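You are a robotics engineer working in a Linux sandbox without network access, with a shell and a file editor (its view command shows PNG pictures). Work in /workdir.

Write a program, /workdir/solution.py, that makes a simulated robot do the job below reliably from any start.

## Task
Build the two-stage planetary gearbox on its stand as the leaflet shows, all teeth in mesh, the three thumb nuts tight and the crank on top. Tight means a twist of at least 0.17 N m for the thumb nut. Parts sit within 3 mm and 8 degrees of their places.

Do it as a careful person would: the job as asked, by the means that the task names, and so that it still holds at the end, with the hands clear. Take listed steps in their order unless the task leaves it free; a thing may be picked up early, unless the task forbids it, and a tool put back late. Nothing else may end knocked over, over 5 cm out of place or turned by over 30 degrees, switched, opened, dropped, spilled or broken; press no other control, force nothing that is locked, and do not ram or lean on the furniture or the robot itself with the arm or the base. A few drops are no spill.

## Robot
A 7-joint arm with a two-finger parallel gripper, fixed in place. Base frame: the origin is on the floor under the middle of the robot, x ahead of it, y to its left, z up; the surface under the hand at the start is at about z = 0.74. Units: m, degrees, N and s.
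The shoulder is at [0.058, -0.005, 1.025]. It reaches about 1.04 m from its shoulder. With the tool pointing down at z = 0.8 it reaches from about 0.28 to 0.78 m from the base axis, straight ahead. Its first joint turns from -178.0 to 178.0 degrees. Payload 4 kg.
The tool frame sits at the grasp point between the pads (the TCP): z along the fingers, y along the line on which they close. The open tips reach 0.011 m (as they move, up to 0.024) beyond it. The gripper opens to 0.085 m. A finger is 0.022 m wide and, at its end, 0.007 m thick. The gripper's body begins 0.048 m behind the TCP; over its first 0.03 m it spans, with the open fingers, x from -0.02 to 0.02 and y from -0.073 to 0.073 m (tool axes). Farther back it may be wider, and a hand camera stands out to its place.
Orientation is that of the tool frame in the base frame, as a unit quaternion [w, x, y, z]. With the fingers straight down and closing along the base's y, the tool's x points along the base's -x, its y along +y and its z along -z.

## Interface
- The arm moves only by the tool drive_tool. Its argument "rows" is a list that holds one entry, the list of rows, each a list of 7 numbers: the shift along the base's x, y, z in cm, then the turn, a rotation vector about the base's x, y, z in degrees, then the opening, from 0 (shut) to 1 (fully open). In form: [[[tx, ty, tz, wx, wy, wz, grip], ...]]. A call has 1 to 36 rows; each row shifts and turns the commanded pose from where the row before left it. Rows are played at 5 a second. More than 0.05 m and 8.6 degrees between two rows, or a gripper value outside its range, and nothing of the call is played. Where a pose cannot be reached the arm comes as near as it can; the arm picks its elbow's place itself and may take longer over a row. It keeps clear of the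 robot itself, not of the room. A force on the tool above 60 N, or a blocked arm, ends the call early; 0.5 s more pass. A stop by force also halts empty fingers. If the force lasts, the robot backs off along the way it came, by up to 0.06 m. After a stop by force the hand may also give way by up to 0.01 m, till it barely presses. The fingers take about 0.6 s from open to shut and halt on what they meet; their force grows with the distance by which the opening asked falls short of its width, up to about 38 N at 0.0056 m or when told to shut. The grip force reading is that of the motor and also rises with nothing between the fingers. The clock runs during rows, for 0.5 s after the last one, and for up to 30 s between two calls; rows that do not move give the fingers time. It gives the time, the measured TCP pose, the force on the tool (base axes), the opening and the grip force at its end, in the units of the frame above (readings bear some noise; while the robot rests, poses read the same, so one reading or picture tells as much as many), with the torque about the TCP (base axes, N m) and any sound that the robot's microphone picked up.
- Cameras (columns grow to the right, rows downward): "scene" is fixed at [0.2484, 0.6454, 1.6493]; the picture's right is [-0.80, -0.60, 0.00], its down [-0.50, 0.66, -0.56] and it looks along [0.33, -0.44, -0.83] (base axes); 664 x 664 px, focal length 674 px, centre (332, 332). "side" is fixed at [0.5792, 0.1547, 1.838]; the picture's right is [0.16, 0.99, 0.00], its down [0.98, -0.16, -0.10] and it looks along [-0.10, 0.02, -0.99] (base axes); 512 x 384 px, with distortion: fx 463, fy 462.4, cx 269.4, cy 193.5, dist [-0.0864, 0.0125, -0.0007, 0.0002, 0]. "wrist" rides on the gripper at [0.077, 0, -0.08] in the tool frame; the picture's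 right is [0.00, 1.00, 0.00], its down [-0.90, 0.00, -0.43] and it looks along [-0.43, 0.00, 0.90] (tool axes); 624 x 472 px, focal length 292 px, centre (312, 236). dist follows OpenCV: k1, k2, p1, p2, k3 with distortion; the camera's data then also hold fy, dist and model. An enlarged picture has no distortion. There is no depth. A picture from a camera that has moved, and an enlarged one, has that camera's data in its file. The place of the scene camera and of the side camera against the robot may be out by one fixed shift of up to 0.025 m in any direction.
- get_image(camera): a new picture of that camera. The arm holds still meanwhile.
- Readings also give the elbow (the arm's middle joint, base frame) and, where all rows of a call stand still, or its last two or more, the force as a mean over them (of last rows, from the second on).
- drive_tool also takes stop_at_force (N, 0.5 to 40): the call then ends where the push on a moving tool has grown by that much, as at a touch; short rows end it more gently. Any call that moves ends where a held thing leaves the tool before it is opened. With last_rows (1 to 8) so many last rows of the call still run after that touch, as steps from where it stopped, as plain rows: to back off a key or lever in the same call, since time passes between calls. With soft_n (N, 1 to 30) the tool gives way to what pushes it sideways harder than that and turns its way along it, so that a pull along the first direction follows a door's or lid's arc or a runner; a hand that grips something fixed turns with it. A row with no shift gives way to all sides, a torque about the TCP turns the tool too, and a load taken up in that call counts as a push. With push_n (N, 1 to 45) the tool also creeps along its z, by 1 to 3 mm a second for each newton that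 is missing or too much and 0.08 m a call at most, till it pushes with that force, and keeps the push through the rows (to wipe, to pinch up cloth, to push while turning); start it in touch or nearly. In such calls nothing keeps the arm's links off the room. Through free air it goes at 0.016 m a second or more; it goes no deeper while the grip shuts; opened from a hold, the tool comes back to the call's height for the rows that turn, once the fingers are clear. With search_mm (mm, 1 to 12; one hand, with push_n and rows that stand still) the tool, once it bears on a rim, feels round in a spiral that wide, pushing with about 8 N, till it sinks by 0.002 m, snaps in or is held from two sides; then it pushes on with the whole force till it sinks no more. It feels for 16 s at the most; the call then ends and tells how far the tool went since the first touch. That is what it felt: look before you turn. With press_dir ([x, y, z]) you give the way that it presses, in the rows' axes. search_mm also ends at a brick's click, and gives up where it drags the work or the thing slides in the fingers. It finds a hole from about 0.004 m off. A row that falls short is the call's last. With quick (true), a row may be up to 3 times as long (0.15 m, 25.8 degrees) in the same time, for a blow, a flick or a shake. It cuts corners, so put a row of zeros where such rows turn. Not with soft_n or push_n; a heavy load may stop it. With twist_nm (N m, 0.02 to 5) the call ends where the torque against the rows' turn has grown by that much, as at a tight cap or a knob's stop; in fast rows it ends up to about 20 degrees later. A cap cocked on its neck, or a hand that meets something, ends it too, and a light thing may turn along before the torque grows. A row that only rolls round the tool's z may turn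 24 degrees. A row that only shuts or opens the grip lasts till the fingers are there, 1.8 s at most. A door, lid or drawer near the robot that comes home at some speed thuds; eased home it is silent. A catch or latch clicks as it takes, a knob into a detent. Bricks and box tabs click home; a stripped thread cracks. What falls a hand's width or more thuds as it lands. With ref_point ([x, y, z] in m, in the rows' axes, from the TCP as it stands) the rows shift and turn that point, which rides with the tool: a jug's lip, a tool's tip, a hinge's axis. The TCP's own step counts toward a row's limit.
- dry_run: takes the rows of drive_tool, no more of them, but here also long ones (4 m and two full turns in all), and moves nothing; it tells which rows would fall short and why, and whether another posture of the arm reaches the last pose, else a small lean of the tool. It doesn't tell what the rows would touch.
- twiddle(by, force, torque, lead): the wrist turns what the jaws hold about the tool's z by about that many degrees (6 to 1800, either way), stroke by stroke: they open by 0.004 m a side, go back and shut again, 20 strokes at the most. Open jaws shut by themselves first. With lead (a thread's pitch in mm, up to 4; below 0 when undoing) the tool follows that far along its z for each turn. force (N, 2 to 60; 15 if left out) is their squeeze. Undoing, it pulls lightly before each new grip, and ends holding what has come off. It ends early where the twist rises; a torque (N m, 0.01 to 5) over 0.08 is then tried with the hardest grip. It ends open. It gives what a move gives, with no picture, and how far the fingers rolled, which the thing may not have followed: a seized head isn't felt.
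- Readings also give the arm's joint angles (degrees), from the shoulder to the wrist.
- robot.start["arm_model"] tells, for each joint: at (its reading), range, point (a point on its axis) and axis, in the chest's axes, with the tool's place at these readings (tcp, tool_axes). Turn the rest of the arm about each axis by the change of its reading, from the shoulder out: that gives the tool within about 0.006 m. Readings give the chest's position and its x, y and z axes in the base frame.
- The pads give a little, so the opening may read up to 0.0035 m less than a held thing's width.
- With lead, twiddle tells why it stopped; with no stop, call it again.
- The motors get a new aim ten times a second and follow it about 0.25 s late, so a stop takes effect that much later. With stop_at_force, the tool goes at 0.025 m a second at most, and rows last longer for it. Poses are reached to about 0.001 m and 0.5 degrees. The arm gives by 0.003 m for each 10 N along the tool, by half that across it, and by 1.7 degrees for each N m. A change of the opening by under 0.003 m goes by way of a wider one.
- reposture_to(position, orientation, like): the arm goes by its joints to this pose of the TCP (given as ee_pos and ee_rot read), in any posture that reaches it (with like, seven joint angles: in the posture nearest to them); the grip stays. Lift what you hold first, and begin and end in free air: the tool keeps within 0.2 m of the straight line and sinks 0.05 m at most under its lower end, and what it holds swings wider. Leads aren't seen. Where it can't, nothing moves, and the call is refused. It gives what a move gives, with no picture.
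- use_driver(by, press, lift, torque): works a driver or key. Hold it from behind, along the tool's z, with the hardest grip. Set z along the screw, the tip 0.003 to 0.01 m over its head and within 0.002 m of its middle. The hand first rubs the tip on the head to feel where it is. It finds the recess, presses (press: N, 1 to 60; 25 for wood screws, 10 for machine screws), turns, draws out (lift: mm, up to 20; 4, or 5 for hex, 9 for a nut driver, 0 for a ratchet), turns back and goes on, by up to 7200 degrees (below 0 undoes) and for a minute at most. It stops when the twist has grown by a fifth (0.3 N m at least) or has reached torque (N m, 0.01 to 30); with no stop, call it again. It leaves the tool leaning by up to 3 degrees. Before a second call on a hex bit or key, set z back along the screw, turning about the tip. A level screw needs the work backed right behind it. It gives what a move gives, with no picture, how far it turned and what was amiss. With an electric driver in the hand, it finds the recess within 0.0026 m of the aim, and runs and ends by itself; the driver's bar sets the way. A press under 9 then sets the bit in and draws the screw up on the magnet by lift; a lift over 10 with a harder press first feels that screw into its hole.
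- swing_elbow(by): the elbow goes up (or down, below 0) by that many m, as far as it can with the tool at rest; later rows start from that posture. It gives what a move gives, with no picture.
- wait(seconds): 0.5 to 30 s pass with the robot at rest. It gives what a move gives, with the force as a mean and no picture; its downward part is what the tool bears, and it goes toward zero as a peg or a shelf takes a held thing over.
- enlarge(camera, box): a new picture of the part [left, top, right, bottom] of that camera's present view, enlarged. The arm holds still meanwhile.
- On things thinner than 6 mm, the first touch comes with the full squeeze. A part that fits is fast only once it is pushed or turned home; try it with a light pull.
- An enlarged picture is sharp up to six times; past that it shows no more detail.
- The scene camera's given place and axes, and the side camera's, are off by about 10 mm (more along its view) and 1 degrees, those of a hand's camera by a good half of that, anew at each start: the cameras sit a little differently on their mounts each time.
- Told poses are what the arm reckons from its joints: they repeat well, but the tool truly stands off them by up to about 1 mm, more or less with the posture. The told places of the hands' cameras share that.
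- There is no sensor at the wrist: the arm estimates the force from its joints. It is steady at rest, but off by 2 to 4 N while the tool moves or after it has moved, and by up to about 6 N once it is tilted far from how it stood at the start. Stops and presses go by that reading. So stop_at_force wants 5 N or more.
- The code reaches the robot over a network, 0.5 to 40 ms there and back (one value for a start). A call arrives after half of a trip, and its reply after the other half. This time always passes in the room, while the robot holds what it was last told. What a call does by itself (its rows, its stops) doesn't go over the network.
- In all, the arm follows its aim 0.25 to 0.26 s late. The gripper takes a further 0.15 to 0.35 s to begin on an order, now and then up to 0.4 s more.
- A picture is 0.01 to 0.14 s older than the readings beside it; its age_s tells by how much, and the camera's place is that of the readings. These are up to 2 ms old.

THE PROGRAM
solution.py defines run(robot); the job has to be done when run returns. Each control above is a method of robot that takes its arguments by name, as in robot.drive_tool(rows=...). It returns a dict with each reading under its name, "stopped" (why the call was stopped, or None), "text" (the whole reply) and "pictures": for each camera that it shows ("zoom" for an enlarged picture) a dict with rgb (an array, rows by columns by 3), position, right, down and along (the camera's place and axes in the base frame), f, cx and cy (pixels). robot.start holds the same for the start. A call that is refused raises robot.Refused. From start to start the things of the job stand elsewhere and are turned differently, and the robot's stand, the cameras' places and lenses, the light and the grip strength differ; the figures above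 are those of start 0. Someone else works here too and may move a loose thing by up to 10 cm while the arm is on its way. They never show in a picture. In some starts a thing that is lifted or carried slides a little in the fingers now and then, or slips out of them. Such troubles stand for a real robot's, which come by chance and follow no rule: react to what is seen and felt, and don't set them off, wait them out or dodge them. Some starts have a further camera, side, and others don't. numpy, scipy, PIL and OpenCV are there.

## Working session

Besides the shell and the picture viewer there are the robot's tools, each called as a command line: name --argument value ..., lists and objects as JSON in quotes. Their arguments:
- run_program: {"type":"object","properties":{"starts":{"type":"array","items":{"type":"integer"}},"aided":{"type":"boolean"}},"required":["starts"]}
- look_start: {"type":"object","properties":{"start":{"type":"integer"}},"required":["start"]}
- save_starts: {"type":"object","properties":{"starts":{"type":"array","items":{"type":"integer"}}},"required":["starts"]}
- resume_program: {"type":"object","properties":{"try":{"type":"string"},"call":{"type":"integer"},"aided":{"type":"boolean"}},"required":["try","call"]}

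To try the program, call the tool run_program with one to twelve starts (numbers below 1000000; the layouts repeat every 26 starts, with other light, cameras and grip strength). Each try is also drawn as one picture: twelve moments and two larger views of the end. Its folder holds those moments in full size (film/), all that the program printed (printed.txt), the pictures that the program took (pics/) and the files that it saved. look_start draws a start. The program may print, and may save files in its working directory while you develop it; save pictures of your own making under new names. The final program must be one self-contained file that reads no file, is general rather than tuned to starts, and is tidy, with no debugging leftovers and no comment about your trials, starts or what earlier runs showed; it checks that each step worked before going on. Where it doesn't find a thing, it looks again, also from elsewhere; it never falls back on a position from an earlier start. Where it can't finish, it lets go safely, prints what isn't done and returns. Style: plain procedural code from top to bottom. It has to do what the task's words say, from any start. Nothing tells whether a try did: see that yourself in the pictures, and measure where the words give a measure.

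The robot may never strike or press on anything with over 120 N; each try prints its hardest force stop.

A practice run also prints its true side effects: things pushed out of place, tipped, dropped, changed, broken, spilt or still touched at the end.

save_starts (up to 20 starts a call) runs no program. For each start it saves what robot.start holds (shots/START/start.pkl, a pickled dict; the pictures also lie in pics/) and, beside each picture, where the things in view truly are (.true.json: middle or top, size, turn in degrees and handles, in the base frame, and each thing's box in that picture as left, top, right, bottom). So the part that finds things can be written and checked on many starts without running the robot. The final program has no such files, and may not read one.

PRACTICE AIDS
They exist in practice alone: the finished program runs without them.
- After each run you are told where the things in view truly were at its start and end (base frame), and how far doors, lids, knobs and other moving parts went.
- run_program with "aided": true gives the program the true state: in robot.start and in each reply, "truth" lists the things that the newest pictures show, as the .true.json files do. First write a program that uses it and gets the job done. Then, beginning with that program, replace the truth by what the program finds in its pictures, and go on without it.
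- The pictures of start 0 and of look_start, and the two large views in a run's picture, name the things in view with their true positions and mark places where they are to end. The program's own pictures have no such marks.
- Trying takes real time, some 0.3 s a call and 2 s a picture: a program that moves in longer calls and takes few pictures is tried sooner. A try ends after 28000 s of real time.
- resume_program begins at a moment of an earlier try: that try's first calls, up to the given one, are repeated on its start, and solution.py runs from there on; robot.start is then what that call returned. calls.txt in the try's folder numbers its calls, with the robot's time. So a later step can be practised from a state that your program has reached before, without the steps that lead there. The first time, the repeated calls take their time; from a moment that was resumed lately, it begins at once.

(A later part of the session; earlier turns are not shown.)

```bash
cd /workdir && wc -l src/* && cat src/a_geom.py
```

```text
  220 src/a_geom.py
  228 src/b_vision.py
  289 src/c_motion.py
  253 src/d_find.py
   64 src/dev.py
  131 src/e_stray.py
  219 src/f_handle.py
  180 src/g_build.py
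   39 src/w_run.py
   19 src/x_acc.py
   24 src/x_build.py
   56 src/x_nut.py
   15 src/x_survey.py
 1737 total
"""Builds the two-stage planetary gearbox on its stand, in the order of the leaflet.

Units are mm, degrees and N.  A pose is a pair (position, rotation matrix).
The hand frame is the tool frame turned so that its z points up along the wrist;
the hand camera is on its +x side and the fingers close along its y.
The stand frame has its origin on the axle, on top of the blue disc, with x toward the leaflet.
Things are found by fitting the edges of their shapes to pictures of the hand camera.
"""
import cv2
import numpy as np
from scipy.ndimage import gaussian_filter
from scipy.spatial import cKDTree
from scipy.spatial.transform import Rotation

UP = np.array([0.0, 0.0, 1.0])
TOOL_TO_HAND = np.diag([1.0, -1.0, -1.0])

TABLE = -22.9           # table top, in the stand frame
STUD_CIRCLE = 68.0
STUD_TIP = 61.2
AXLE_TIP = 70.2
PIN_CIRCLE = 30.0
PIN_TIP = 23.8          # above the carrier's underside
STUDS = (0, 120, 240)
EITHER_WAY_UP = ("spacer", "ring")

arm = {}                # the robot, its last reading and its calibration
cell = {}               # the stand, the leaflet, the loose parts and the built ones
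models = {}             # edge models of all things


# ---------------------------------------------------------------- geometry

def unit(v):
    return v / np.maximum(np.linalg.norm(v, axis=-1, keepdims=True), 1e-12)


def wrap(angle, period=360.0):
    return (angle + period / 2) % period - period / 2


def bearing(v):
    return float(np.degrees(np.arctan2(v[1], v[0])))


def rotation(vector):
    return Rotation.from_rotvec(vector, degrees=True).as_matrix()


def turn_between(R0, R1):
    return Rotation.from_matrix(R1 @ R0.T).as_rotvec(degrees=True)


def rot_z(angle):
    return rotation([0, 0, angle])


def lean(R):
    """The rotation vector that tips the vertical over to the frame's z axis."""
    axis = np.cross(UP, R[:, 2])
    return unit(axis) * np.degrees(np.arctan2(np.linalg.norm(axis), R[2, 2]))


def heading(R):
    return bearing((rotation(-lean(R)) @ R)[:, 0])


def pose(x=0.0, y=0.0, z=0.0, yaw=0.0, pitch=0.0):
    return np.array([x, y, z], float), rot_z(yaw) @ rotation([0, pitch, 0])


def chain(*poses):
    p, R = poses[0]
    for q, Q in poses[1:]:
        p, R = p + R @ q, R @ Q
    return p, R


def inverse(a):
    return -a[1].T @ a[0], a[1].T


def apply(a, points):
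    return np.asarray(points, float) @ a[1].T + a[0]


def shifted(a, shift):
    return a[0] + shift, a[1]


def turned(a, angle):
    return a[0], rot_z(angle) @ a[1]


def spun(a, angle):
    """The pose turned about its own z axis."""
    return a[0], a[1] @ rot_z(angle)


def nudged(a, change):
    """The pose shifted by change[:3] and turned about its origin by change[3:6]."""
    return a[0] + change[:3], rotation(change[3:6]) @ a[1]


# ---------------------------------------------------------------- shapes
# A solid is a stack of (outline, z); an outline that runs clockwise is a hole.

def circle(r, corners=48, x=0.0, turn=0.0):
    a = np.radians(turn + np.arange(corners) * 360 / corners)
    return np.c_[x + r * np.cos(a), r * np.sin(a)]


def rectangle(x0, x1, half):
    return np.array([[x1, -half], [x1, half], [x0, half], [x0, -half]], float)


def rounded_bar(x0, x1, half):
    a = np.radians(np.linspace(-90, 90, 13))
    return np.r_[np.c_[x1 + half * np.cos(a), half * np.sin(a)], [[x0, half], [x0, -half]]]


def prism(outline, z0, z1):
    return [(outline, z0), (outline, z1)]


def lathe(profile, corners=48, x=0.0, turn=0.0):
    return [(circle(r, corners, x, turn), z) for r, z in profile]


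def bore(r, height, corners=32, x=0.0, turn=0.0):
    return prism(circle(r, corners, x, turn)[::-1], 0, height)


def around(solid, count):
    turns = [rot_z(i * 360 / count)[:2, :2] for i in range(count)]
    return [[(outline @ R.T, z) for outline, z in solid] for R in turns]


def tooth(flank, height):
    """A tooth from its (radius, half width) pairs, with a roof at either end."""
    outline = np.array([(r, -w) for r, w in flank] + flank[::-1], float)
    ridge = outline * [1, 0.33]
    return [(ridge, 0), (outline, 1.6), (outline, height - 1.6), (ridge, height)]


def shapes():
    """The solids of each thing, listed so that later ones cover earlier ones."""
    gear = around(tooth([(11.6, 1.7), (13.6, 1.95), (15.3, 1.6), (17.1, 0.55)], 10), 12)
    gear.append(prism(circle(11.9), 0, 10))
    a = np.radians(np.arange(112) * 360 / 112)
    knurl = circle(1, 112) * (12.05 + 0.42 * np.cos(14 * a))[:, None]
    return {
        "planet": gear + [lathe([(7.5, 10), (7.5, 19.6), (7.1, 20)]), bore(3.82, 20)],
        "sun": gear + [prism(circle(10), 10, 21.5),
                       lathe([(8.1, 21.5), (8.1, 28), (6.43, 29.85)], 6), bore(3.3, 29.85)],
        "spacer": [lathe([(7.1, 0), (7.48, 0.4), (7.48, 19.6), (7.1, 20)]), bore(3.42, 20)],
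        "nut": [prism(circle(6.5, 32), 0, 3.5),
                [(knurl * 0.97, 3.5), (knurl, 3.85), (knurl, 13.2), (knurl * 0.97, 13.55)],
                bore(3.33, 13.55)],
        "carrier": around(prism(rounded_bar(9, PIN_CIRCLE, 7), 0, 7.5), 3)
        + [prism(circle(13), 0, 7.5), bore(8.65, 7.5, 6)]
        + around(lathe([(3.5, 7.5), (3.5, 21.8), (1.96, PIN_TIP)], 24, PIN_CIRCLE), 3),
        "crank": [prism(rounded_bar(-20, 36, 7), 0, 7.5), prism(circle(13), 0, 7.5),
                  bore(8.65, 7.5, 6, turn=30), lathe([(11, 0), (11, 15.8), (10.1, 16.8)], x=-26),
                  lathe([(6.5, 7.5), (6.5, 31.9), (5.55, 32.8)], x=36)],
        "ring": around(prism(rectangle(52, 64, 7), 0, 9.8), 3)
        + around(prism(circle(8.9, 32, STUD_CIRCLE), 0, 9.8), 3)
        + [prism(circle(57.05, 96), 0, 9.8), bore(47.9, 9.8, 96)]
        + around(bore(3.4, 9.8, 24, STUD_CIRCLE), 3)
        + around(tooth([(43.1, 0.74), (45.5, 2.1), (47.9, 3.45)], 9.8), 36),
        "stand": [prism(rectangle(-90.2, 92, 105.05), TABLE, -4.7), prism(circle(40.1, 96), -4.7, 0),
                  prism(circle(6.1, 32), 0, 7.05),
                  lathe([(3, 7.05), (3, AXLE_TIP - 2.1), (1.5, AXLE_TIP)], 24)]
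        + around(prism(circle(10.05, 48, STUD_CIRCLE), -4.7, 8), 3)
        + around(lathe([(3, 8), (3, STUD_TIP - 1.5), (2.05, STUD_TIP)], 24, STUD_CIRCLE), 3),
        "leaflet": [[(rectangle(0, 2, 210), 2), (rectangle(150, 152, 210), 262)]],
    }


def make_model(solids):
    """Samples the edges of the solids, and maps their tops and bottoms to tell what they hide."""
    span = max(np.abs(outline).max() for solid in solids for outline, _ in solid) + 2
    grid = max(0.2, span / 400)
    top = np.full((int(2 * span / grid),) * 2, -99, np.float32)
    bottom = -top
    edges = []
    for solid in solids:
        here = np.array([np.c_[outline, np.full(len(outline), z)] for outline, z in solid])
        after = np.roll(here, -1, axis=1)
        sides = unit(np.cross((after - here)[:-1] + (after - here)[1:], np.diff(here + after, axis=0)))
        lid = np.broadcast_to(UP, here[:1].shape)
        faces = np.concatenate([-lid, sides, lid])
        crease = np.zeros(here.shape[:2] + (1,))
        crease[[0, -1]] = 1
        edges.append(np.dstack([here, after, faces[:-1], faces[1:], crease]))
        hollow = np.cross(here[0], after[0])[:, 2].sum() < 0
        if not hollow:
            edges.append(np.dstack([here[:-1], here[1:], sides, np.roll(sides, 1, axis=1), crease[1:] * 0]))
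        for low, high in zip(here[:-1], here[1:]):
            for level in np.linspace(low, high, 5):
                corners = np.int32((level[:, :2] + span) / grid * 16)
                inside = cv2.fillPoly(np.zeros(top.shape, np.uint8), [corners], 1, shift=4) > 0
                top[inside] = -99 if hollow else level[0, 2]
                bottom[inside] = np.minimum(bottom[inside], level[0, 2])
    edges = np.concatenate([e.reshape(-1, 13) for e in edges])
    lengths = np.linalg.norm(edges[:, 3:6] - edges[:, :3], axis=1)
    counts = np.maximum(1, np.round(lengths / max(0.6, span / 70))).astype(int)
    share = np.concatenate([(np.arange(n) + 0.5) / n for n in counts])[:, None]
    edges = np.repeat(edges, counts, axis=0)
    along = edges[:, 3:6] - edges[:, :3]
    points = edges[:, :3] + share * along
    rows, cols = np.nonzero(top[::10, ::10] > -99)
    surface = np.c_[cols * 10 * grid - span, rows * 10 * grid - span, top[rows * 10, cols * 10]]
    cloud = np.r_[surface, points]
    cloud = cloud[np.unique(np.round(cloud / 1.5), axis=0, return_index=True)[1]]
    return {"points": points, "along": unit(along), "below": edges[:, 6:9], "above": edges[:, 9:12],
            "crease": edges[:, 12] > 0, "top": top, "bottom": bottom, "span": span, "grid": grid,
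            "box": np.array([points.min(axis=0), points.max(axis=0)]), "height": float(top.max()),
            "cloud": cloud, "middle": cloud.mean(axis=0)}
```

```bash
cd /workdir && cat src/b_vision.py
```

```text
# ---------------------------------------------------------------- fitting shapes to pictures

def make_view(picture):
    """A picture with its camera's pose as told, and colours weighted to play shadows down."""
    axes = np.array([picture["right"], picture["down"], picture["along"]], float).T
    smooth = cv2.GaussianBlur(np.float32(picture["rgb"]), (0, 0), 0.8)
    grey = smooth.mean(axis=2, keepdims=True)
    return {"pose": (np.array(picture["position"]) * 1000, Rotation.from_matrix(axes).as_matrix()),
            "f": picture["f"], "centre": np.array([picture["cx"], picture["cy"]]) - 0.5,
            "rgb": smooth, "image": grey * 0.6 + (smooth - grey) * 1.5}


def seen_from(frame, view):
    return dict(view, pose=chain(inverse(frame), view["pose"]))


def project(view, points):
    q = (points - view["pose"][0]) @ view["pose"][1]
    return q[..., :2] / np.maximum(q[..., 2:], 1e-3) * view["f"] + view["centre"]


def back_project(view, pixels, z):
    """Where the rays through the pixels meet the level z."""
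    flat = (np.asarray(pixels, float) - view["centre"]) / view["f"]
    rays = np.concatenate([flat, np.ones_like(flat[..., :1])], axis=-1) @ view["pose"][1].T
    return view["pose"][0] + rays * (z - view["pose"][0][2]) / np.minimum(rays[..., 2:], -1e-3)


def pixels_per_mm(view, point):
    return view["f"] / np.linalg.norm(point - view["pose"][0])


def in_picture(view, pixels):
    return ((pixels > 3) & (pixels < np.array(view["rgb"].shape[1::-1]) - 4)).all(axis=-1)


def hidden_by(model, points, eye):
    """Which points the model hides from the eye; both are given in the model's frame."""
    rays = eye - points + 1e-9
    bounds = (model["box"][:, None] - points) / rays
    first, last = np.maximum(bounds.min(axis=0).max(axis=1), 0), bounds.max(axis=0).min(axis=1)
    hidden = first < last
    shares = first[hidden, None] + np.linspace(0, 1, 60) ** 1.5 * (last - first)[hidden, None]
    path = points[hidden, None] + rays[hidden, None] * shares[..., None]
    cols, rows = np.moveaxis(np.round((path[..., :2] + model["span"]) / model["grid"]).astype(int), -1, 0)
    inside = (model["top"][rows, cols] > path[..., 2] + 0.02) & (model["bottom"][rows, cols] < path[..., 2] - 0.02)
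    hidden[hidden] = inside.any(axis=1)
    return hidden


def hidden_by_fingers(view, points):
    """Which points, in the view's frame, lie behind the fingers."""
    if "fingers" not in view:
        return np.zeros(len(points), bool)
    pixels = np.round(project(view, points)).astype(int)
    size = np.array(view["fingers"].shape[::-1]) - 1
    cols, rows = np.clip(pixels, 0, size).T
    depth = (points - view["pose"][0]) @ view["pose"][1][:, 2]
    return depth > view["fingers"][rows, cols]


def in_sight(view, points, others=()):
    """Which points the picture shows, with neither the fingers nor the other things in front."""
    shown = in_picture(view, project(view, points)) & ~hidden_by_fingers(view, points)
    for other in others:
        back = inverse(other["pose"])
        shown &= ~hidden_by(models[other["kind"]], apply(back, points + UP), apply(back, view["pose"][0]))
    return shown


def visible_edges(view, model, where, others=(), most=900):
    """Edge points and their directions, in the model's frame, that the view should show."""
    eye = apply(inverse(where), view["pose"][0])
    sight = eye - model["points"]
    below = (model["below"] * sight).sum(axis=1) > 0
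    above = (model["above"] * sight).sum(axis=1) > 0
    index = np.flatnonzero((below != above) | (model["crease"] & above))
    index = index[np.linspace(0, len(index) - 1, min(len(index), 2 * most)).astype(int)]
    normals = model["below"][index] + model["above"][index]
    beside = model["points"][index] + 2.2 * model["grid"] * unit(normals * [1, 1, 0])
    shown = ~hidden_by(model, beside - 0.1 * np.sign(normals) * UP, eye)
    index = index[shown][in_sight(view, apply(where, beside[shown]), others)]
    return model["points"][index], model["along"][index]


def edge_pixels(view, where, points, along):
    """Pixels of the edge points, and the edges' normals in the picture."""
    pixels = project(view, apply(where, points))
    run = unit(project(view, apply(where, points + 0.2 * along)) - pixels)
    return pixels, np.c_[run[:, 1], -run[:, 0]]


def sample(image, pixels):
    at = np.float32(pixels)
    return cv2.remap(image, at[..., 0], at[..., 1], cv2.INTER_LINEAR, borderMode=cv2.BORDER_REPLICATE)


def find_edges(view, pixels, normals, reach):
    """How far along each normal the picture has an edge, and a weight for its strength."""
    steps = np.arange(-np.ceil(reach) - 2, np.ceil(reach) + 2.1, 0.5)
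    line = pixels[:, None] + steps[:, None] * normals[:, None]
    sideways = np.c_[-normals[:, 1], normals[:, 0]][:, None]
    profile = sum(sample(view["image"], line + s * sideways) for s in (-1.2, 0, 1.2)) / 3
    slope = np.linalg.norm(profile[:, 2:] - profile[:, :-2], axis=2)
    before, at, after = slope[:, :-2], slope[:, 1:-1], slope[:, 2:]
    steps = steps[2:-2]
    merit = np.sqrt(at) * ((at > before) & (at >= after)) * np.exp(-(steps / reach) ** 2)
    best = np.arange(len(pixels)), merit.argmax(axis=1)
    bend = np.minimum(before[best] - 2 * at[best] + after[best], -1e-6)
    offsets = steps[best[1]] + 0.25 * (before[best] - after[best]) / bend
    weights = np.clip((at[best] - 1.5) / 5, 0, 1) * (np.abs(offsets) < reach) * (merit[best] > 0)
    return np.where(weights > 0, offsets, 0), weights


def edge_field(view, blur):
    """The direction of the picture's edges as a doubled angle, whatever their contrast."""
    gx = cv2.Sobel(view["image"], cv2.CV_32F, 1, 0) / 8
    gy = cv2.Sobel(view["image"], cv2.CV_32F, 0, 1) / 8
    xx, yy, xy = (gx * gx).sum(axis=2), (gy * gy).sum(axis=2), (gx * gy).sum(axis=2)
    field = np.dstack([xx - yy, 2 * xy]) / (xx + yy + 12)[..., None]
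    return cv2.GaussianBlur(field, (0, 0), blur)


def agreement(field, pixels, normals):
    """How well the picture's edges run along the given ones: about 0 by chance, at most 1."""
    doubled = np.c_[normals[:, 0] ** 2 - normals[:, 1] ** 2, 2 * normals[:, 0] * normals[:, 1]]
    return (sample(field, pixels.reshape(-1, len(normals), 2)) * doubled).sum(axis=2).mean(axis=1)


def spread(radius, step):
    return np.arange(-round(radius / step), round(radius / step) + 1) * step


def shift_grid(step, x=0.0, y=0.0, z=0.0):
    return np.stack(np.meshgrid(spread(x, step), spread(y, step), spread(z, step)), axis=-1).reshape(-1, 3)


def rank_poses(views, kind, guesses, shifts, step, others=(), most=250):
    """Each guessed pose with the shift that suits the pictures' edges best, the best pose first."""
    fields = [edge_field(view, max(0.8, 0.5 * step * pixels_per_mm(view, guesses[0][0]))) for view in views]
    ranked = []
    for where in guesses:
        scores = np.zeros(len(shifts))
        for view, field in zip(views, fields):
            points, along = visible_edges(view, models[kind], where, others, most)
            if len(points) > most / 10:
                normals = edge_pixels(view, where, points, along)[1]
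                scores += agreement(field, project(view, apply(where, points) + shifts[:, None]), normals)
        ranked.append((scores.max(), shifted(where, shifts[scores.argmax()] * scores.any())))
    return [where for _, where in sorted(ranked, key=lambda entry: -entry[0])]


def match_edges(view, kind, where, reach, others=()):
    points, along = visible_edges(view, models[kind], where, others)
    if len(points) < 25:
        return None
    pixels, normals = edge_pixels(view, where, points, along)
    offsets, weights = find_edges(view, pixels, normals, reach)
    return {"points": points, "pixels": pixels + offsets[:, None] * normals, "normals": normals,
            "weights": weights, "close": (np.abs(offsets) < 1.2) * np.minimum(1, 2 * weights)}


def edge_errors(view, where, match):
    return ((project(view, apply(where, match["points"])) - match["pixels"]) * match["normals"]).sum(axis=1)


def robust_fit(errors, weights, start, slack, scale, rounds=4):
    """Minimises errors(x), in pixels, ignoring outliers and keeping x within about slack of zero."""
    x = np.array(start, float)
    prior = 1 / np.array(slack, float) ** 2
    for _ in range(rounds):
        now = errors(x)
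        slopes = np.array([errors(x + 1e-3 * e) - now for e in np.eye(len(x))]).T / 1e-3
        w = weights / (1 + (now / scale) ** 2)
        x -= np.linalg.solve((slopes.T * w) @ slopes + np.diag(prior), (slopes.T * w) @ now + prior * x)
    return x


def refine(views, kind, guess, slack, reach=1.0, others=()):
    """Fits a pose to pictures; gives the share of its edges that show in them, and the pose."""
    def matched(reaches):
        found = [match_edges(view, kind, nudged(guess, change), r, others) for view, r in zip(views, reaches)]
        return [(view, match) for view, match in zip(views, found) if match]

    def errors(x):
        return np.concatenate([edge_errors(view, nudged(guess, x), match) for view, match in pairs])

    change = np.zeros(6)
    scales = np.array([pixels_per_mm(view, guess[0]) for view in views])
    for share, least in ((1, 2.5), (0.6, 2), (0.35, 1.8), (0.2, 1.5)):
        reaches = np.maximum(share * reach * scales, least)
        pairs = matched(reaches)
        if not pairs:
            return 0.0, guess
        weights = np.concatenate([match["weights"] for _, match in pairs])
        change = robust_fit(errors, weights * 150 / len(weights), change, slack, max(0.4, reaches.mean() / 4))
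    close = [match["close"] for _, match in matched([2.0] * len(views))]
    return (float(np.concatenate(close).mean()) if close else 0.0), nudged(guess, change)


SYMMETRY = {"planet": 30, "sun": 60, "spacer": 360, "nut": 360 / 14, "carrier": 120,
            "ring": 120, "crank": 360, "stand": 360, "leaflet": 360}


def locate(view, kind, guess, radius, swing, others=(), slack=(5, 5, 1, 0.2, 0.2, 10), rise=0.0):
    """Finds a thing that stands within radius, rise and swing (a turn about z) of the guess."""
    size = models[kind]["span"]
    step = max(radius / 8, 0.6, 1.2 / pixels_per_mm(view, guess[0]))
    swing = 0 if kind == "spacer" else min(swing, SYMMETRY[kind] / 2)
    while True:
        turn = np.degrees(1.5 * step / size)
        guesses = [turned(guess, a) for a in spread(swing, turn)]
        guess = rank_poses([view], kind, guesses, shift_grid(step, radius, radius, rise), step, others)[0]
        if step < max(0.9, 1.5 / pixels_per_mm(view, guess[0])):
            return refine([view], kind, guess, slack, 1.5 * step, others)
        radius, rise, swing, step = 1.5 * step, min(rise, 2 * step), min(swing, 1.2 * turn), step / 2.2


def hexagon_checked(views, where):
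    """A sun's teeth look the same every 30 degrees; its hexagon tells which turn is the true one."""
    def shown(view, option):
        points, along = visible_edges(view, models["sun"], option)
        top = points[:, 2] > 22
        pixels, normals = edge_pixels(view, option, points[top], along[top])
        return agreement(edge_field(view, 0.8), pixels, normals)[0] if top.sum() > 9 else 0

    return max([where, spun(where, 30)], key=lambda option: sum(shown(view, option) for view in views))
```

```bash
cd /workdir && cat src/c_motion.py
```

```text
# ---------------------------------------------------------------- the arm

def call(control, **arguments):
    reply = getattr(arm["robot"], control)(**arguments)
    dev_call(control, arguments, reply)  # DEV
    if "ee_pos" in reply:
        arm["reading"] = reply
    return reply


def hand():
    w, x, y, z = arm["reading"]["ee_rot"]
    return np.array(arm["reading"]["ee_pos"]) * 1000, Rotation.from_quat([x, y, z, w]).as_matrix() @ TOOL_TO_HAND


def width():
    return arm["reading"]["width"] * 1000


def in_hand():
    """The held part, if any, as a list of things with their present pose."""
    return [dict(arm["held"], pose=chain(hand(), arm["held"]["pose"]))] if arm["held"] else []


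def finger_tip(gap):
    """How far the finger tips reach past the TCP: they swing on links as they open."""
    return 57.5 * np.sqrt(1 - ((gap / 2 - 5.5) / 57.5) ** 2) - 33.3


def pad_corners(gap):
    """The corners of the finger tips, in the hand frame."""
    return np.array([(x, y * (gap / 2 + 7), -finger_tip(gap)) for x in (-11, 11) for y in (-1, 1)])


def start_arm(robot):
    start = robot.start
    arm.update(robot=robot, reading=start, opening=1.0, mount=pose(), held=None)
    joints = np.array(start["arm_model"]["point"]) * 1000
    arm["shoulder"] = np.array(start["chest position"]) * 1000 + [joints[0, 0], joints[0, 1], joints[1, 2]]
    arm["links"] = np.linalg.norm([joints[3] - joints[1], joints[5] - joints[3],
                                   np.array(start["arm_model"]["tcp"]) * 1000 - joints[5]], axis=1)
    arm["aim"] = hand()
    arm["lens"] = make_view(start["pictures"]["wrist"])
    arm["camera"] = chain(inverse(hand()), arm["lens"]["pose"])


def wrist_offset(where):
    return where[0] + arm["links"][2] * where[1][:, 2] - arm["shoulder"]


def roll(where):
    """About the angle of the last joint: 0 with the camera on the side away from the robot."""
    return wrap(heading(where[1]) - bearing(wrist_offset(where)))


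def in_reach(where, spare=12.0, most_roll=180.0):
    """Whether the arm gets to a pose with its elbow up and its wrist bent the usual way."""
    upper, fore, _ = arm["links"]
    wrist = wrist_offset(where)
    distance = np.linalg.norm(wrist)
    if not 280 < distance < upper + fore - spare or np.hypot(*wrist[:2]) < 215:
        return False
    line = wrist / distance
    along = (distance ** 2 + upper ** 2 - fore ** 2) / (2 * distance)
    forearm = unit(wrist - along * line - np.sqrt(upper ** 2 - along ** 2) * unit(UP - line[2] * line))
    bend = np.cross(where[1][:, 2], forearm)
    return bool(forearm @ where[1][:, 2] < np.cos(np.radians(72)) and bend @ unit(np.cross(UP, line)) > 0.08
                and abs(bearing((bend @ where[1])[[1, 0]])) <= most_roll)


def usable(where, spare=12.0):
    return in_reach(where, spare, 160) and abs(roll(where)) < 155


def blend(a, b, shares, roll_a=None):
    """Poses between a and b, turning the way round that the last joint allows."""
    turn_a = bearing(wrist_offset(a)) + (roll(a) if roll_a is None else roll_a)
    turn_b = bearing(wrist_offset(b)) + roll(b)
    lean_a, lean_b = lean(a[1]), lean(b[1])
    return [(a[0] + s * (b[0] - a[0]),
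             rotation(lean_a + s * (lean_b - lean_a)) @ rot_z(turn_a + s * (turn_b - turn_a))) for s in shares]


def present_roll():
    joint = arm["reading"]["joint angles"][6]
    return joint + wrap(roll(hand()) - joint)


def play(track, **options):
    """Takes the hand through the poses, five a second; tells why it didn't get there, if it didn't."""
    for first in range(0, len(track), 36):
        poses = [arm["aim"]] + track[first:first + 36]
        rows = [[float(v) for v in (*(b[0] - a[0]) / 10, *turn_between(a[1], b[1]), arm["opening"])]
                for a, b in zip(poses, poses[1:])]
        stopped = call("drive_tool", rows=[rows], **options)["stopped"]
        # The hand rests a little off its aim; part of that lasts, and part is chance.
        off = np.r_[hand()[0] - poses[-1][0], turn_between(poses[-1][1], hand()[1])]
        stopped = stopped or (np.linalg.norm(off) > 6 and "fell short")
        arm["aim"] = nudged(poses[-1], off * (1 if stopped else 0.4))
        if stopped:
            return stopped
    return None


def move(target, stride=40.0, rest=1, swing=7.5, **options):
    """Moves the hand in a straight line, easing in and out; stride and swing limit each step."""
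    track = blend(arm["aim"], target, np.linspace(0, 1, 9), present_roll())
    turn = sum(np.linalg.norm(turn_between(a[1], b[1])) for a, b in zip(track, track[1:]))
    count = int(max(np.linalg.norm(target[0] - arm["aim"][0]) / stride, turn / swing)) + 1
    shares = np.r_[np.arange(count) + 0.5, count] / count if count > 1 else [1]
    return play(blend(arm["aim"], target, shares, present_roll()) + [target] * rest, **options)


def slide(shift, stride=12.0, **options):
    """Shifts the hand without turning it."""
    count = int(np.linalg.norm(shift) / stride) + 1
    return play([shifted(arm["aim"], share * shift) for share in np.r_[np.arange(count) + 0.5, count] / count], **options)


def set_fingers(gap):
    arm["opening"] = float(np.clip(gap / 85, 0, 1))
    play([arm["aim"]] * 3)


def camera_at(where):
    return dict(arm["lens"], pose=chain(where, arm["camera"], arm["mount"]))


def finger_depths(view, gap):
    """For each pixel, the depth from which on the fingers hide things."""
    depths = np.full(view["rgb"].shape[:2], np.inf, np.float32)
    view = seen_from(hand(), view)
    tip = -finger_tip(gap)
    for x, inner, outer, low, high in ((11.5, 0, 7.5, -0.5, 38), (8, 6, 14, 6, 40), (14, 0, 36, 36, 60),
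                                       (20, -4, 62, 56, 75)):
        for side in (-1, 1):
            for level in np.arange(low, high, 4.0):
                box = np.array([(a, side * (gap / 2 + b), tip + c)
                                for a in (-x, x) for b in (inner, outer) for c in (level, min(high, level + 4))])
                depth = ((box - view["pose"][0]) @ view["pose"][1][:, 2]).min()
                outline = cv2.convexHull(np.int32(np.clip(project(view, box), -9999, 9999)))
                cv2.fillConvexPoly(depths, outline, float(depth))
    return depths


def look(point=None, size=None):
    """A picture of the hand camera: all of it, or the part about size wide around a point."""
    if point is None:
        picture = call("get_image", camera="wrist")["pictures"]["wrist"]
    else:
        camera = camera_at(hand())
        full = np.array(camera["rgb"].shape[1::-1])
        depth = (point - camera["pose"][0]) @ camera["pose"][1][:, 2]
        half = full / 2 * np.clip(size * camera["f"] / depth / full[1], 1 / 6, 1)
        middle = np.clip(project(camera, point), half, full - half)
        box = [int(round(v)) for v in (*(middle - half), *(middle + half))]
        picture = call("enlarge", camera="wrist", box=box)["pictures"]["zoom"]
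    view = make_view(picture)
    view["told"] = view["pose"]
    view["pose"] = chain(view["told"], arm["mount"])
    view["fingers"] = finger_depths(view, width())
    dev_view(view, picture)  # DEV
    return view


# ---------------------------------------------------------------- keeping clear

def hand_spheres(gap):
    """Spheres (x, y, z, radius) that cover the fingers, the cameras and the wrist."""
    tip, half = -finger_tip(gap), gap / 2
    finger = [(x, half + 3.5, tip + h, 3.8) for x in (-7.5, -2.5, 2.5, 7.5) for h in (3.5, 9)]
    finger += [(x, half + 6.5, tip + h, 7) for x in (-5, 5) for h in (16, 26)]
    finger += [(x, half + 9, tip + 40, 11) for x in (-5, 5)]
    finger += [(0, half + 22, tip + 53, 14), (0, 48, 50, 19), (0, 53, 68, 21), (60, 28, 165, 30)]
    middle = [(0, 0, 75, 30), (0, 0, 110, 45), (83, 0, 93, 31), (-60, 0, 130, 35),
              (0, 0, 170, 48), (0, 0, 240, 48), (0, 0, 310, 55)]
    return np.array(finger + [(x, -y, z, r) for x, y, z, r in finger] + middle, float)


def obstacles(skip=None):
    """A search tree of points on the stand, the leaflet, the parts and the back of the table."""
    things = [p for p in cell["loose"] + cell["built"] if p is not skip]
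    clouds = [apply(p["pose"], models[p["kind"]]["cloud"]) for p in things]
    clouds.append(apply(cell["stand"], models["stand"]["cloud"]))
    slant, across = (g.ravel() for g in np.meshgrid(np.linspace(0, 1, 40), np.linspace(-212, 212, 55)))
    clouds.append(apply(cell["leaflet"], np.c_[150 * slant, across, 262 * slant]))
    depths = [apply(inverse(cell["stand"]), p["pose"][0])[0] for p in cell["loose"]]
    back = max([235.0] + [d + 45 for d in depths])
    x, y, h = (g.ravel() for g in np.meshgrid([0, 25, 50], np.arange(-700, 500, 15), np.linspace(0, 1, 9)))
    clouds.append(apply(cell["stand"], np.c_[back + x, y, TABLE + h * np.where(y < -500, 250, 110)]))
    return cKDTree(np.concatenate(clouds))


def clearance(tree, poses, gap, load=None):
    """The least room that the hand, and a part held in it, have at any of the poses."""
    spheres = hand_spheres(gap)
    if load is not None:
        points = apply(load["pose"], models[load["kind"]]["cloud"])
        points = points[::max(1, len(points) // 120)]
        spheres = np.r_[spheres, np.c_[points, np.full(len(points), 2.0)]]
    centres = np.array([apply(p, spheres[:, :3]) for p in poses])
    room = np.minimum(tree.query(centres, distance_upper_bound=110)[0], 110) - spheres[:, 3]
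    above_table = centres[..., 2] - spheres[:, 3] - table_level()
    return float(min(room.min(), above_table[:, spheres[:, 3] > 10].min()))


def table_level():
    return cell["stand"][0][2] + TABLE


def routes(start, goal):
    """Ways from start to goal, from the straight one to those higher up and farther from the leaflet."""
    yield [goal]
    for rise in (0, 40, 80, 130):
        level = max(start[0][2], goal[0][2]) + rise
        for limit in (np.inf, 20, -70):
            for first, last in ((0, 1), (0, 0.6), (0.4, 1), (0.3, 0.7)):
                vias = []
                for share, R in ((first, start[1]), (last, goal[1])):
                    point = apply(inverse(cell["stand"]), start[0] + share * (goal[0] - start[0]))
                    point = apply(cell["stand"], [min(point[0], limit), point[1], point[2]])
                    vias.append((np.array([point[0], point[1], level]), R))
                yield vias + [goal]


def right_the_wrist():
    """Takes the arm back to its first posture, high above the work."""
    start = arm["robot"].start
    home = np.array(start["ee_pos"]) * 1000
    slide(max(0, home[2] - hand()[0][2]) * UP, 30)
    slide(home - hand()[0], 30)
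    call("reposture_to", position=start["ee_pos"], orientation=start["ee_rot"], like=start["joint angles"])
    arm["aim"] = hand()


def travel(goal):
    """Takes the hand to a pose in free air by the first route with room enough."""
    if arm["reading"]["joint angles"][5] < -5:
        right_the_wrist()
    tree, start = obstacles(), hand()
    gap, load = max(width(), 85 * arm["opening"]), arm["held"]
    wanted = min(18, clearance(tree, [start, goal], gap, load) - 1)
    best = (-np.inf, [goal])
    for route in routes(start, goal):
        track, first_roll = [], present_roll()
        for a, b in zip([start] + route, route):
            count = int(np.linalg.norm(b[0] - a[0]) / 15 + abs(roll(b) - first_roll) / 10) + 2
            track += blend(a, b, np.linspace(0, 1, count)[1:], first_roll)
            first_roll = roll(b)
        room = clearance(tree, track, gap, load)
        if not all(in_reach(p, 4) for p in track[2:]):
            room = min(room, wanted) - 15
        if room > best[0]:
            best = (room, route)
        if room >= wanted:
            break
    log("travel", len(best[1]), "room", round(best[0], 1), "wanted", round(wanted, 1))  # DEV
    for where in best[1]:
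        here = hand()
        if where is goal or np.linalg.norm(where[0] - here[0]) + np.linalg.norm(turn_between(here[1], where[1])) > 3:
            stopped = move(where, 30 if load else 45, rest=1 if where is goal else 0)
            if stopped:
                return stopped
    return None


def aim_camera(point, distance, yaw, tilt, slant=10.0):
    """The hand pose that has the point on the camera ray which runs at slant to the fingers."""
    R = pose(yaw=yaw, pitch=-tilt)[1]
    ray = rotation([0, slant, 0]) @ -UP
    return point - R @ (arm["camera"][0] + distance * ray), R


def viewpoint(point, distance, yaw=None, tilts=(0, 10, 20, 30, 40, 50), slant=10.0):
    """A free hand pose from which the camera sees the point, as near to the given yaw as may be."""
    yaw = heading(hand()[1]) if yaw is None else yaw
    tree = obstacles()
    options = []
    for rank, tilt in enumerate(tilts):
        for turn in np.arange(-180, 180, 20):
            where = aim_camera(point, distance, yaw + turn, tilt, slant)
            if usable(where):
                options.append((25 * rank + abs(turn) / 2, len(options), where))
    for _, _, where in sorted(options):
        if clearance(tree, [where], width(), arm["held"]) > 20:
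            return where
    return None
```

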